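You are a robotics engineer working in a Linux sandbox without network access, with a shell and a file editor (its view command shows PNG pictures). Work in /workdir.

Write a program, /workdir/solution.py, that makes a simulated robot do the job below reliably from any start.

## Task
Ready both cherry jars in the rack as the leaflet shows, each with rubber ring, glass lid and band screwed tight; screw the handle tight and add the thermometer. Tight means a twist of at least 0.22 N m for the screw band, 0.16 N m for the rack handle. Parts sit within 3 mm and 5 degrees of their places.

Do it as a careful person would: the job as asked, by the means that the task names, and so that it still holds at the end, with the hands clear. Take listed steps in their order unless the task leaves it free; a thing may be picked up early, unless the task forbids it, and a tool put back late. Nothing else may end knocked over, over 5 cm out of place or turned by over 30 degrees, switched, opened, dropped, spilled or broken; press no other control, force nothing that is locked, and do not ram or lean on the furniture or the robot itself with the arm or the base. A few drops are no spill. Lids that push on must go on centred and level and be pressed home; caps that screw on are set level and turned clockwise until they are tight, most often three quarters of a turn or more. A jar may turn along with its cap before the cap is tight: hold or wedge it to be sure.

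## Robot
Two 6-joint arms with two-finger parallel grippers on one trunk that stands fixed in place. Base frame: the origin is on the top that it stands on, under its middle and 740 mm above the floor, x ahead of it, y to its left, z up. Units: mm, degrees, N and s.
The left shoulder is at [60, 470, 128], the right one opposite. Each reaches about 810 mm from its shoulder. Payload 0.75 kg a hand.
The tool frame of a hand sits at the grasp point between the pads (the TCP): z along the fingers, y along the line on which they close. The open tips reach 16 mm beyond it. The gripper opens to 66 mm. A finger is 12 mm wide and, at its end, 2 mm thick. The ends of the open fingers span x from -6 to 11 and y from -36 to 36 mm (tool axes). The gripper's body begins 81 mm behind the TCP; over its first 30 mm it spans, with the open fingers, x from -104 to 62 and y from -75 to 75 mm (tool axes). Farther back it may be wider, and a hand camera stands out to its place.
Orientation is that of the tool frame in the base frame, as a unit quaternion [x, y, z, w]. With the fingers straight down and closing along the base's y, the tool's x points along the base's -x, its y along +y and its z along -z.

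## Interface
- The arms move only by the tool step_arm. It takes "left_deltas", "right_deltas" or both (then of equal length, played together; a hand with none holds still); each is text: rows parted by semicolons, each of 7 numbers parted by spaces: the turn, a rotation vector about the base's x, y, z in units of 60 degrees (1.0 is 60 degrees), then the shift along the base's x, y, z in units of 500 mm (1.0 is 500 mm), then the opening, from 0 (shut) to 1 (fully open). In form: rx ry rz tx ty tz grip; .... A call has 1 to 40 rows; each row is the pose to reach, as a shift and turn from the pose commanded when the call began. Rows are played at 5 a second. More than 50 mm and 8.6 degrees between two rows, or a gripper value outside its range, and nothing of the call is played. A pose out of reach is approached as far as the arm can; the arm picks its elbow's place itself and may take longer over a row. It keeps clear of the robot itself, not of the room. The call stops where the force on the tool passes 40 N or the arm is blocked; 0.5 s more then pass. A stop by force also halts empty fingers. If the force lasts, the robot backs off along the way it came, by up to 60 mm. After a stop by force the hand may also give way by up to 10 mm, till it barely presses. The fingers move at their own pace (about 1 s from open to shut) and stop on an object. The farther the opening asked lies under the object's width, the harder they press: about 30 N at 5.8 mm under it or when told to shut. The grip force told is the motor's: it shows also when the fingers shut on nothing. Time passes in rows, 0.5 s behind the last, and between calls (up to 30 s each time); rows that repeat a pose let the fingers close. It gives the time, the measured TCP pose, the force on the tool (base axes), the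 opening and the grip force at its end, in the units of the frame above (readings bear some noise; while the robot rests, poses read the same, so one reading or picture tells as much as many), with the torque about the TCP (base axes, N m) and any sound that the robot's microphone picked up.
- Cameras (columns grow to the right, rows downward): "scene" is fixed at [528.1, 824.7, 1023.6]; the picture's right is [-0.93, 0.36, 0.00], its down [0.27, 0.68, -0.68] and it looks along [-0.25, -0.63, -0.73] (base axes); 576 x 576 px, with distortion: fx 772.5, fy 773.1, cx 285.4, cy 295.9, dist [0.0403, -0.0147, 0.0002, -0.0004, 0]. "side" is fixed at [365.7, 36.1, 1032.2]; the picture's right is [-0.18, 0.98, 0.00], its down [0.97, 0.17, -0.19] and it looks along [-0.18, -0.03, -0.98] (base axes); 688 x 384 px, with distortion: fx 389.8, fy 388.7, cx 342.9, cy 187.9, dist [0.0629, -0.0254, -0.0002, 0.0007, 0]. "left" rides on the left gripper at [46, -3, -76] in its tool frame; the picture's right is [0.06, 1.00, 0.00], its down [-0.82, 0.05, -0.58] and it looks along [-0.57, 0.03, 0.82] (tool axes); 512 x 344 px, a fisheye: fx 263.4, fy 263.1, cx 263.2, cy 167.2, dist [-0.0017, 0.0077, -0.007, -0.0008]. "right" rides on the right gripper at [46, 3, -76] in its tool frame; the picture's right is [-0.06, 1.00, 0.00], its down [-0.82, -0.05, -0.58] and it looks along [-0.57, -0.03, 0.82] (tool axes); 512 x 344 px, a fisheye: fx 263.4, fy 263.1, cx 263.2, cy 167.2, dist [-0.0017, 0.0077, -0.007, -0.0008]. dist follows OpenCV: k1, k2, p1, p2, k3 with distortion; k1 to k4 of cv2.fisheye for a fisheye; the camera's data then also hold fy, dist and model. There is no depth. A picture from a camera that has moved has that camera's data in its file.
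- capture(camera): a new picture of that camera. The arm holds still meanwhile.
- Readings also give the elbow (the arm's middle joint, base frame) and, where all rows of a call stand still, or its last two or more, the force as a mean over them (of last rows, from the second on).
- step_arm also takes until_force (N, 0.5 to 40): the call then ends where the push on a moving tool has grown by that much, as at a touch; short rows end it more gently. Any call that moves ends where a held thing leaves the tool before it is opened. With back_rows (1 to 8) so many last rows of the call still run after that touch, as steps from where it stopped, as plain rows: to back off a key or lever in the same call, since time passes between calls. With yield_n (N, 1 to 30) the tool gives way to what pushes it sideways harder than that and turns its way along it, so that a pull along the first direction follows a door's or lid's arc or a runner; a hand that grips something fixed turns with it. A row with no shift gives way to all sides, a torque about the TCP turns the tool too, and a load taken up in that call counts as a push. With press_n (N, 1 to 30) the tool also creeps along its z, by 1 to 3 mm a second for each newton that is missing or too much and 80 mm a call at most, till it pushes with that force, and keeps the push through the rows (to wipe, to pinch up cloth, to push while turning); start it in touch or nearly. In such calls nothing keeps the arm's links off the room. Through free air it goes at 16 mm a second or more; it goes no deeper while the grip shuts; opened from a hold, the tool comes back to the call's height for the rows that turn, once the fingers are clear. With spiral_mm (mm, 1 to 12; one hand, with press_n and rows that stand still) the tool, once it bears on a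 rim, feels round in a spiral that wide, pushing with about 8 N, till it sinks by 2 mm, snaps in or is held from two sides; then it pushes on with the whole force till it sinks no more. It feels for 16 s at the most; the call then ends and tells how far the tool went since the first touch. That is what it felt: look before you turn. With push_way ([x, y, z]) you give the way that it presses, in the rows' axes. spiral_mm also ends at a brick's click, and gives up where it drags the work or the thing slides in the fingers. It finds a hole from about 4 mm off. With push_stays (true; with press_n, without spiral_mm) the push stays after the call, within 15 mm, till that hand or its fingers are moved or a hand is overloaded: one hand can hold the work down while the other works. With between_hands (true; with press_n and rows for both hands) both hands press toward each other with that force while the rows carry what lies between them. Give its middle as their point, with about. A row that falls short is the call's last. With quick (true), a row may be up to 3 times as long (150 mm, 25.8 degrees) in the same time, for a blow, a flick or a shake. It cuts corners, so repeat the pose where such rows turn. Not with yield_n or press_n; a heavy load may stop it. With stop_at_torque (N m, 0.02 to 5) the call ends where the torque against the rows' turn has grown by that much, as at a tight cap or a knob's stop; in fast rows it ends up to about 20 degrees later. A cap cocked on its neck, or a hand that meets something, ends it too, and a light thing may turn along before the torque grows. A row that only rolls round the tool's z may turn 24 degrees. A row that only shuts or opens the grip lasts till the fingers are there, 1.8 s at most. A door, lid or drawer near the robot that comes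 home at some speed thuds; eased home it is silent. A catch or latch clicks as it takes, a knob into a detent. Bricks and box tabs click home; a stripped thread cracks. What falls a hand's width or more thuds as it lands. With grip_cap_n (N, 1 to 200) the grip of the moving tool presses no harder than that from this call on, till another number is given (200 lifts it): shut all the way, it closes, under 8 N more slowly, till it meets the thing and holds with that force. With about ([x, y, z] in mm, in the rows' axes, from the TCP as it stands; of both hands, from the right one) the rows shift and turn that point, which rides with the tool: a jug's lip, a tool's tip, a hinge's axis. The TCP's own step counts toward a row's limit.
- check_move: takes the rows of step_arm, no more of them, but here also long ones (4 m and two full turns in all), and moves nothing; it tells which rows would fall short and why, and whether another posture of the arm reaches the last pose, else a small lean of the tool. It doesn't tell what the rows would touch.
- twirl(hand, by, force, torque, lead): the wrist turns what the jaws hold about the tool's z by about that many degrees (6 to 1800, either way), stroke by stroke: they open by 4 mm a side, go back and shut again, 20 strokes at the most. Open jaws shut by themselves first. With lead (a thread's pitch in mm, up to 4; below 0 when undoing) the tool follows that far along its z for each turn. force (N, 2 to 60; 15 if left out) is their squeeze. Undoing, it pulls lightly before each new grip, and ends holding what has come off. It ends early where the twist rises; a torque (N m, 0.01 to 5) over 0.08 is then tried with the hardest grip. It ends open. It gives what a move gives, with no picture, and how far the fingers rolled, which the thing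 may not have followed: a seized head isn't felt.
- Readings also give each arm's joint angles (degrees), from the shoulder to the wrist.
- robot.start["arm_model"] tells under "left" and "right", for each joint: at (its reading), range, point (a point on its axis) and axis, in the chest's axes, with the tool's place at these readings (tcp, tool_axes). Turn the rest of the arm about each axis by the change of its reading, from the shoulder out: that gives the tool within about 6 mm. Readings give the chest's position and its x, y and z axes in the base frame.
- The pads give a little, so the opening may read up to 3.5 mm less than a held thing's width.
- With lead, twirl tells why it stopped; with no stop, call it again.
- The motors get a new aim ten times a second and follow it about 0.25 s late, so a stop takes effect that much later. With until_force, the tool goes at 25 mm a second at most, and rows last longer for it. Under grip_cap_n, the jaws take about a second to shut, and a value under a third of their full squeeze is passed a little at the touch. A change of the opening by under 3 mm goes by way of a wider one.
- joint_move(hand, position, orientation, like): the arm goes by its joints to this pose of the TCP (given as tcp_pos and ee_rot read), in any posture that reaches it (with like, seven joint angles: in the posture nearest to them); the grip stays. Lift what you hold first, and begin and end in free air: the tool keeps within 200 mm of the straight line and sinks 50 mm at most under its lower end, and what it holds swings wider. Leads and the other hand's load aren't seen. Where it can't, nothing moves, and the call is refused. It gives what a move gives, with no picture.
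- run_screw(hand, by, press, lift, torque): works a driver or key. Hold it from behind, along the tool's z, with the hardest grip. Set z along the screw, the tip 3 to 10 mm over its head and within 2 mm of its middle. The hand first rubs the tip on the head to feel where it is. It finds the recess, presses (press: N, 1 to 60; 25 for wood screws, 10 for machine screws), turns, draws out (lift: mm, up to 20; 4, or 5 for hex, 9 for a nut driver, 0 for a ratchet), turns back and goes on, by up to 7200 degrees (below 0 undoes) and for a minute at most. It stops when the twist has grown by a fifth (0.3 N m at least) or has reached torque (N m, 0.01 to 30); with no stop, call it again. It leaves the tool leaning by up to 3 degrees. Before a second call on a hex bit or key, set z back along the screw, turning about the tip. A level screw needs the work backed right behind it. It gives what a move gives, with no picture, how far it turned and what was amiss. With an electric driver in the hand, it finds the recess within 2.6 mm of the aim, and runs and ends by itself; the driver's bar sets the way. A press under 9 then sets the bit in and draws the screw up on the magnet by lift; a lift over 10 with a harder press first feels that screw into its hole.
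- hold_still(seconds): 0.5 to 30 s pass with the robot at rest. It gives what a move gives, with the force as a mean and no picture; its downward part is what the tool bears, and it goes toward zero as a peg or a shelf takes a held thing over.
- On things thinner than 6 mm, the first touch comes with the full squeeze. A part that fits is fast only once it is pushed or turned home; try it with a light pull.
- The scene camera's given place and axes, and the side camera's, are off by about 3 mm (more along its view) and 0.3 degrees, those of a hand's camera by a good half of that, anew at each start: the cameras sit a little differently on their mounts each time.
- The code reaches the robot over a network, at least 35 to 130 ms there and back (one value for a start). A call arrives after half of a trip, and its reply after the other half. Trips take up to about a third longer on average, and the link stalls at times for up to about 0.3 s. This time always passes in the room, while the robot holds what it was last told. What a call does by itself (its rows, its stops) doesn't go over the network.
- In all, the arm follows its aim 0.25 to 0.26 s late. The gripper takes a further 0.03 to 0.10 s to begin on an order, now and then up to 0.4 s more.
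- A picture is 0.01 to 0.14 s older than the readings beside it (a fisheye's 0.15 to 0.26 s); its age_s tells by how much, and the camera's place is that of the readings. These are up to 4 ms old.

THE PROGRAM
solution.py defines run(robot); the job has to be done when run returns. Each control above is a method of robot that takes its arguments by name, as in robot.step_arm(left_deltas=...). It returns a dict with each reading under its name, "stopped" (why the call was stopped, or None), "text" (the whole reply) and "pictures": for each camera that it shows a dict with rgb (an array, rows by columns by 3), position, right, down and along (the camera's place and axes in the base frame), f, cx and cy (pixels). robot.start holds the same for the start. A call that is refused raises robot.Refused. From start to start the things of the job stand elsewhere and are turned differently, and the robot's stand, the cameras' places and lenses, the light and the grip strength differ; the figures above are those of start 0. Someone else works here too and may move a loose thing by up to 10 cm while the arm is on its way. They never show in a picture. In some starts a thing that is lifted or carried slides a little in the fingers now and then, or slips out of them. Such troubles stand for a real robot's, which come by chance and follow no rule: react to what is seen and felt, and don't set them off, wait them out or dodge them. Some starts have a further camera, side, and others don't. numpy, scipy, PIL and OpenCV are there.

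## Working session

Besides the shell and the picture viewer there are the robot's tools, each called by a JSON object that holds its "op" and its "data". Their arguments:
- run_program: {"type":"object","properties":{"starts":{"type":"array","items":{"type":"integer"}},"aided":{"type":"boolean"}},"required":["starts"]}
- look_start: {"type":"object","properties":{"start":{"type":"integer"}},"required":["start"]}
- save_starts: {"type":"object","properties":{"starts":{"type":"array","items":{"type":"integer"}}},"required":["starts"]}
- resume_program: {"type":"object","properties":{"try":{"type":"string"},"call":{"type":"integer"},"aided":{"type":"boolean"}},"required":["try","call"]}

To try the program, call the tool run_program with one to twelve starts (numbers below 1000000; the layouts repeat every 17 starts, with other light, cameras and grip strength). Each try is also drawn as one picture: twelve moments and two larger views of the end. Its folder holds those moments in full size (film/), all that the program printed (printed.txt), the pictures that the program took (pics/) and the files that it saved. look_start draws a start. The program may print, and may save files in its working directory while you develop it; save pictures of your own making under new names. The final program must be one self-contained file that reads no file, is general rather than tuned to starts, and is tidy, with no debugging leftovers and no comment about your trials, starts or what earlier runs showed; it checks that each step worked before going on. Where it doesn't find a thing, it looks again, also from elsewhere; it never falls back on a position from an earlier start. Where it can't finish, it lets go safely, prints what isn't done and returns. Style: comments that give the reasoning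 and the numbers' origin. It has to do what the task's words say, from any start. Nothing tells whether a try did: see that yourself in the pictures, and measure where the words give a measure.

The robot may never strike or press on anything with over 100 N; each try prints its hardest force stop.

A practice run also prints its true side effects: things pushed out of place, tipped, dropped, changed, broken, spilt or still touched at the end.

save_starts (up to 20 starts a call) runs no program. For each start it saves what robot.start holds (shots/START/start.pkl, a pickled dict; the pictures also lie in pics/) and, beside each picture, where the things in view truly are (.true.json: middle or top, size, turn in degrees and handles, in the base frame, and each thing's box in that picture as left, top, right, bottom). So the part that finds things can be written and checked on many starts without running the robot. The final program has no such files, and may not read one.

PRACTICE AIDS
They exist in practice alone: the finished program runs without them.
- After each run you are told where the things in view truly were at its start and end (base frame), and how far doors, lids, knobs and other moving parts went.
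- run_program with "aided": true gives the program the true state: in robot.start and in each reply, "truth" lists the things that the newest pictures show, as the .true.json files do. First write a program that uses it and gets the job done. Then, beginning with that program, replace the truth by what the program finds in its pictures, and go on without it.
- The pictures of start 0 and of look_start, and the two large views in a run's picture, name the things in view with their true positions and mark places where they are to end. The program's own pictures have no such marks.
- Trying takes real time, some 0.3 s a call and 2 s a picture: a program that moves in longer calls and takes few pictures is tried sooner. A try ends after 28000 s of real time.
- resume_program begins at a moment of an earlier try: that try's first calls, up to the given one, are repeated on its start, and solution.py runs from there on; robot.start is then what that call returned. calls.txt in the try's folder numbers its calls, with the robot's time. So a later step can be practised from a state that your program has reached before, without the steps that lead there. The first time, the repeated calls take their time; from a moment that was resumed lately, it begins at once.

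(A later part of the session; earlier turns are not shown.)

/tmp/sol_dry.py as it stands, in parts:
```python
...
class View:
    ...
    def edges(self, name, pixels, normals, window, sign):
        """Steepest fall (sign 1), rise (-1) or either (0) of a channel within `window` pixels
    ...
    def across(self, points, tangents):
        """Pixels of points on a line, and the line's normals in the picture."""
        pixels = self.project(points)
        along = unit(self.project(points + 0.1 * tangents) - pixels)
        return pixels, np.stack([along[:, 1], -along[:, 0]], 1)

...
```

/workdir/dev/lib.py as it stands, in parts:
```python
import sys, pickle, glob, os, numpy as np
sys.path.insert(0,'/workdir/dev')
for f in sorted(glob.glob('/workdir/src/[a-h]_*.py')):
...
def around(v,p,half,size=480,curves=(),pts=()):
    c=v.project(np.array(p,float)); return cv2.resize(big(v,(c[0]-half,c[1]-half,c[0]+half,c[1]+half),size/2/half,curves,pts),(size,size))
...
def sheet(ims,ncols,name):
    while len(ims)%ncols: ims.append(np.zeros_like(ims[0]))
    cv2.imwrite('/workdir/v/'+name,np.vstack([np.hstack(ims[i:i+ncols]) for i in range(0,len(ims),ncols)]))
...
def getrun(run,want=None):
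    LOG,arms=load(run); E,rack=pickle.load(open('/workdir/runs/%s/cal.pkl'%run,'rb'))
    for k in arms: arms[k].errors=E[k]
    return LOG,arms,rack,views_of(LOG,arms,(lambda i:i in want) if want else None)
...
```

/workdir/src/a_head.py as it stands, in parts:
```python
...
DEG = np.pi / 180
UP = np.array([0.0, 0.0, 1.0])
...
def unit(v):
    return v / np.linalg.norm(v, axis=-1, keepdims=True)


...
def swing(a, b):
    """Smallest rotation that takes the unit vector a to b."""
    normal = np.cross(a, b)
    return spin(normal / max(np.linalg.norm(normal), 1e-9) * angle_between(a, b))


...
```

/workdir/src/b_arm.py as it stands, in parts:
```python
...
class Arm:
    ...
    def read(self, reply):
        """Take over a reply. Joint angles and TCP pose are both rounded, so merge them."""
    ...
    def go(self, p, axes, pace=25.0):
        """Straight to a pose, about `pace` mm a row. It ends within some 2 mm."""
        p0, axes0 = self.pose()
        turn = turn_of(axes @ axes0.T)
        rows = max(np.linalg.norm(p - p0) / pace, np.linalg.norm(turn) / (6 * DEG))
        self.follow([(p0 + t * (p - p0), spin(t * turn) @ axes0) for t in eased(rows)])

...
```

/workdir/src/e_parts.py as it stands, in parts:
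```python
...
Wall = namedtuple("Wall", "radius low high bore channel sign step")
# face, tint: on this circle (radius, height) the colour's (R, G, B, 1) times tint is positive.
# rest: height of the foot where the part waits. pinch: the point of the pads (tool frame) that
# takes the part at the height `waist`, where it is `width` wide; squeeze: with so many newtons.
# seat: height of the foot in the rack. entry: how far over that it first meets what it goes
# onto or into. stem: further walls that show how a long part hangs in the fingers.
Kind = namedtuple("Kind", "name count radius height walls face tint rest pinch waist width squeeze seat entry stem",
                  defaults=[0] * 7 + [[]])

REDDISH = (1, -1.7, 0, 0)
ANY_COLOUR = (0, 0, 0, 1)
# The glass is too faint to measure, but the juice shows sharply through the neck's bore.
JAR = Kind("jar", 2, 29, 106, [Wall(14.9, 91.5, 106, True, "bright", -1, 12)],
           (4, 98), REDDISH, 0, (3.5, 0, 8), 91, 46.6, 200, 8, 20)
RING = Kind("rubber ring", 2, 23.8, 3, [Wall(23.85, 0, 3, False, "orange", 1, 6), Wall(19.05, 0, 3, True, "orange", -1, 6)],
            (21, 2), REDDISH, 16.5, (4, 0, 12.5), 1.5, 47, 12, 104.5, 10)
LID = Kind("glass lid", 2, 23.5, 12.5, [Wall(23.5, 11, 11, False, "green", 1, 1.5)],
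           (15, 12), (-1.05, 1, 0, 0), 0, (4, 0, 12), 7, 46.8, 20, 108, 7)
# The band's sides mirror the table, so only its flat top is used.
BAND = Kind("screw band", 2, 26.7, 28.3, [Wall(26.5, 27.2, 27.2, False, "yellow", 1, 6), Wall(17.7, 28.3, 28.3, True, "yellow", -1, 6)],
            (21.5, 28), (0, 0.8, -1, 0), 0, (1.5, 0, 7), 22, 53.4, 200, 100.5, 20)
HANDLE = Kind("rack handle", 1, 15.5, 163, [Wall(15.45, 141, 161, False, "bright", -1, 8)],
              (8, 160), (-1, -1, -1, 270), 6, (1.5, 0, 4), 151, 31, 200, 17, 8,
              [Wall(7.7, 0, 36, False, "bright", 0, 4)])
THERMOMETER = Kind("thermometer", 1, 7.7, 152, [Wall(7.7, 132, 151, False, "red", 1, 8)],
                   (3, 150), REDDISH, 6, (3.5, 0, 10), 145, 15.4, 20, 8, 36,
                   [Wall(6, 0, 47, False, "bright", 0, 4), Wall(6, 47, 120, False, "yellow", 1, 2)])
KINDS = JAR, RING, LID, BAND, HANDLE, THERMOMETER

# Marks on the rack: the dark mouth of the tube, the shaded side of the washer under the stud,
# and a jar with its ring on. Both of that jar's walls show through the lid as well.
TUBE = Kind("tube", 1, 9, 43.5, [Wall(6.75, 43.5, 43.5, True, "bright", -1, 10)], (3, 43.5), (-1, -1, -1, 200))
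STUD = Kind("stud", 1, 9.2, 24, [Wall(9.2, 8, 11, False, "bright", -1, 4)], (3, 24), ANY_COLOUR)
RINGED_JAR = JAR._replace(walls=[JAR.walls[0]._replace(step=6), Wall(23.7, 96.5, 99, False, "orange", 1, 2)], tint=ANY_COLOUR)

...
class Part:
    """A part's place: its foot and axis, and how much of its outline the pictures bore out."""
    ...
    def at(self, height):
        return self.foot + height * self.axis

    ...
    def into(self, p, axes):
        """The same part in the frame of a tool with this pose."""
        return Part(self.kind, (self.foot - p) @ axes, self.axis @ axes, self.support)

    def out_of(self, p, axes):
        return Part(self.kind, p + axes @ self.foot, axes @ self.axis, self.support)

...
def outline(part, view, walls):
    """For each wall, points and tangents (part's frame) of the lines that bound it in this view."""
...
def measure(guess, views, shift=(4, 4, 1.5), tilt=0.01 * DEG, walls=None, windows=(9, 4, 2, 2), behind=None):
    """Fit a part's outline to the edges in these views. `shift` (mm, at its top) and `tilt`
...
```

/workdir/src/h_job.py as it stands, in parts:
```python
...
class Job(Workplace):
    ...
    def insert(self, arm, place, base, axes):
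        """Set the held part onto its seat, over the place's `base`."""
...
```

```bash
cd /workdir && python3 - <<'EOF'
s=open('src/e_parts.py').read()
i=s.index('# face, tint'); j=s.index('# Marks on the rack')
s=s[:i]+'''# face, tint: on this circle (radius, height) the colour's (R, G, B, 1) times tint is positive.
# rest: height of the foot where the part waits. pinch: the point of the pads (tool frame) that
# takes the part at the height `waist`, where it is `width` wide; squeeze: with so many newtons.
# seat: height of the foot in the rack. entry: how far over that it first meets what it goes
# onto or into. drop: how far over it the part is let go. hole: radius that one sees through.
# stem: further walls that show how a long part hangs in the fingers.
Kind = namedtuple("Kind", "name count radius height walls face tint rest pinch waist width squeeze seat entry drop hole stem",
                  defaults=[0] * 9 + [[]])

REDDISH = (1, -1.7, 0, 0)
ANY_COLOUR = (0, 0, 0, 1)
# The glass is too faint to measure, but the juice shows sharply through the neck's bore.
JAR = Kind("jar", 2, 29, 106, [Wall(14.9, 91.5, 106, True, "bright", -1, 12)], (4, 98), REDDISH,
           rest=0, pinch=(3.5, 0, 8), waist=91, width=46.6, squeeze=200, seat=8, entry=20, drop=0.5)
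# The fingertips meet the jar's collar when the ring is 3 mm over it.
RING = Kind("rubber ring", 2, 23.8, 3, [Wall(23.85, 0, 3, False, "orange", 1, 6), Wall(19.05, 0, 3, True, "orange", -1, 6)],
            (21, 2), REDDISH, rest=16.5, pinch=(4, 0, 12.5), waist=1.5, width=47, squeeze=20, seat=104.5, entry=10, drop=3.5, hole=19)
LID = Kind("glass lid", 2, 23.5, 12.5, [Wall(23.5, 11, 11, False, "green", 1, 1.5)], (15, 12), (-1.05, 1, 0, 0),
           rest=0, pinch=(4, 0, 12), waist=7, width=46.8, squeeze=20, seat=108, entry=7, drop=1, hole=24)
# The band's sides mirror the table, so only its flat top is used.
BAND = Kind("screw band", 2, 26.7, 28.3, [Wall(26.5, 27.2, 27.2, False, "yellow", 1, 6), Wall(17.7, 28.3, 28.3, True, "yellow", -1, 6)],
            (21.5, 28), (0, 0.8, -1, 0), rest=0, pinch=(1.5, 0, 7), waist=22, width=53.4, squeeze=200, seat=100.5, entry=20,
            drop=0.5, hole=17.7)
HANDLE = Kind("rack handle", 1, 15.5, 163, [Wall(15.45, 141, 161, False, "bright", -1, 8)], (8, 160), (-1, -1, -1, 270),
              rest=6, pinch=(1.5, 0, 4), waist=151, width=31, squeeze=200, seat=17, entry=8, drop=0,
              stem=[Wall(7.7, 0, 36, False, "bright", 0, 4)])
# The thermometer is taken deep in the fingers: a low hand reaches farther.
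THERMOMETER = Kind("thermometer", 1, 7.7, 152, [Wall(7.7, 132, 151, False, "red", 1, 8)], (3, 150), REDDISH,
                   rest=6, pinch=(3, 0, -10), waist=142, width=15.4, squeeze=20, seat=8, entry=36, drop=1.5,
                   stem=[Wall(6, 0, 47, False, "bright", -1, 4), Wall(6.1, 47, 120, False, "bright", 1, 4)])
KINDS = JAR, RING, LID, BAND, HANDLE, THERMOMETER

'''+s[j:]
open('src/e_parts.py','w').write(s)
EOF
grep -n "in hand" runs/015_start7/dev.txt | tail -4 | cut -c1-200;  grep -h "in hand" runs/015_start4/dev.txt | tail -4 | cut -c1-200
cat > dev/th.py <<'EOF'
import sys; sys.path.insert(0,'/workdir/dev')
from lib import *
ims=[]
for run,i,foot,top in (('015_start2',1181,[7.41,-2.39,156.36],[2.3,.67,5.75]),('015_start4',1146,[21.3,2.19,152.6],[2.85,-.4,2.1]),('015_start4',1154,[21.8,1.8,152.7],[2.73,-.33,2.3])):
    LOG,arms,rack,V=getrun(run,[i]); v=V[i]; K=THERMOMETER
    g=Part(K,foot,unit(np.array(top)-foot)).out_of(v.tcp,v.tool)
    p=measure(g,[v],shift=(2,2,2),tilt=1.5*DEG,walls=K.walls+K.stem); n=p.into(v.tcp,v.tool); print(n.foot,n.top,p.support)
    cs=[p.foot+q@swing(UP,p.axis).T for w,q,t in outline(p,v,K.walls+K.stem)]
    ims+=[around(v,p.at(50),36,600,cs)]
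    for w,q,t in outline(p,v,K.walls+K.stem):
        W=p.foot+q@swing(UP,p.axis).T; px,nn=v.across(W,t@swing(UP,p.axis).T); off,sl=v.edges(w.channel,px,nn,3,w.sign)
        print('  ',w.radius,w.low,' '.join('%.1f/%d'%(a,b) for a,b in list(zip(off,sl))[::2]))
sheet(ims,3,'a.png')
EOF
python3 dev/th.py
```

```text
570:849 in hand [ 24.31   3.34 151.47] [ 4.08 -0.19 -0.66] top [-0.42  0.11 -0.06] tilt 1.75 0.68 ('off', array([ 3.9,  1.5, -1.2]), [18.0, 181.0], 'tilt', 1)
825:1194 in hand [ 72.36   2.28 136.93] [17.47  2.28 -8.42] top [-1.37 -0.17  0.27] tilt 8.5 0.53 ('off', array([8.6, 7. , 0.1]), [61.0, 213.0], 'tilt', 1)
833:1205 in hand [ 72.14   1.84 136.82] [-0.22 -0.43 -0.1 ] top [ 0.05 -0.06 -0.25] tilt 0.33 0.58 ('off', array([ 9. ,  7.4, -0.3]), [61.0, 214.0], 'tilt', 8)
856:1226 in hand [ 79.45  -0.37 132.25] [ 7.31 -2.21 -4.57] top [-0.54  0.35 -0.01] tilt 4.14 0.49 ('off', array([10.5, 11.2, -0.9]), [7.0, 161.0], 'tilt', 8)
862 in hand [  4.39   3.15 152.69] [ 0.86  3.15 -0.41] top [-0.04 -0.8  -0.34] tilt 1.94 0.83 ('off', array([-4.3, -0.1, -0.8]), [39.0, 203.0], 'tilt', 2)
873 in hand [  6.09   3.62 152.8 ] [1.7  0.47 0.11] top [-0.27 -0.14  0.17] tilt 1.12 0.69 ('off', array([-4.8,  0.6, -1. ]), [17.0, 181.0], 'tilt', 0)
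1146 in hand [ 21.32   2.19 152.61] [ 1.57  2.19 -1.14] top [ 0.08 -0.4  -0.95] tilt 0.87 0.53 ('off', array([-5. , -0.2,  0.4]), [57.0, 209.0], 'tilt', 1)
1154 in hand [ 21.81   1.79 152.73] [ 0.49 -0.4   0.12] top [-0.12  0.07  0.18] tilt 1.94 0.52 ('off', array([-5.2, -0.7,  0.2]), [44.0, 197.0], 'tilt', 2)
[  9.21  -0.93 156.91] [1.89 0.44 5.09] 0.7560975609756098
   7.7 132 0.1/27 -0.1/30 0.1/24 0.5/23 0.8/14 0.4/17 0.2/19 -0.1/20 -0.2/26 -0.0/28 -0.0/26 0.0/0 0.0/0 -2.3/8 -1.2/8 0.4/9 0.4/12 0.3/14 0.1/17 -0.3/16 -0.6/15 -1.7/14 0.0/0 0.0/0
   6 0 -0.0/25 0.2/27 0.4/25 0.5/33 0.9/24 1.0/22 0.9/19 0.4/19 -0.4/17 -0.7/20 -0.6/21 0.8/30 1.0/31 0.9/21 0.3/13 -0.4/7 2.5/0 0.8/30 0.5/35 0.3/29 -0.1/17 0.6/10 0.7/4
   6.1 47 0.0/0 -2.7/32 -2.1/35 -1.5/31 -0.8/28 -1.4/23 -2.0/18 0.0/0 0.0/0 0.0/0 0.0/0 -0.3/30 0.1/33 -0.1/39 0.3/38 0.0/57 0.4/54 -0.2/32 -0.0/42 0.4/40 -0.4/41 -0.4/35 0.4/43
[ 21.41   2.61 152.69] [ 3.41 -0.43  1.79] 0.48412698412698413
   7.7 132 -0.5/14 -0.2/14 -0.1/14 -0.0/14 -0.1/12 0.1/11 0.1/9 0.2/8 -0.3/9 -0.0/9 -0.2/7 0.4/6 0.3/5 -2.4/3 0.0/0 0.0/0 -0.3/3 0.4/5 -1.8/10 -0.7/12 0.1/9 0.5/9 -1.4/6 -0.3/6
   6 0 -0.7/37 -0.1/29 1.0/26 1.7/21 2.0/9 -1.0/12 -0.9/14 -0.4/16 -0.2/13 -0.9/5 0.0/0 0.0/0 2.7/16 -0.7/24 -1.1/27 -1.5/19 -1.9/15 -0.9/37 -0.9/29 -0.9/26 -0.8/20 -0.3/9 0.0/0
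   6.1 47 0.0/0 0.0/0 -0.1/4 0.3/12 0.5/8 0.5/11 0.7/16 0.8/13 0.0/0 0.0/0 0.0/0 0.0/0 0.0/0 0.0/0 0.0/0 0.0/0 0.0/0 0.0/0 0.0/0 0.0/0 0.0/0 0.0/0 2.7/0
[ 21.34   1.73 152.61] [ 3.49 -0.32  1.67] 0.5555555555555556
   7.7 132 -0.4/13 -0.1/15 -0.3/14 -0.1/14 -0.1/12 0.1/10 0.2/9 0.2/8 -0.3/9 -0.2/8 -0.2/7 0.2/6 0.4/5 0.0/0 0.0/0 0.0/0 0.7/3 0.5/5 -1.4/11 -0.5/13 -0.0/14 0.6/10 -1.3/7 -0.5/7
   6 0 -0.6/36 -0.6/33 0.0/31 0.7/23 2.7/14 -1.0/8 -0.9/13 -0.6/13 -0.6/14 -0.4/10 -2.1/2 0.0/0 0.0/0 0.0/0 0.5/14 -0.0/15 -0.6/12 -0.6/35 -0.7/31 -0.2/24 -0.1/21 0.5/12 0.0/0
   6.1 47 1.2/0 0.0/0 0.0/9 0.8/14 0.5/9 0.7/15 0.7/20 0.8/19 0.3/10 0.0/0 0.0/0 0.0/0 0.0/0 0.0/0 0.0/0 0.0/0 0.0/0 2.0/0 2.6/0 0.0/0 0.0/0 0.0/0 0.0/0
```

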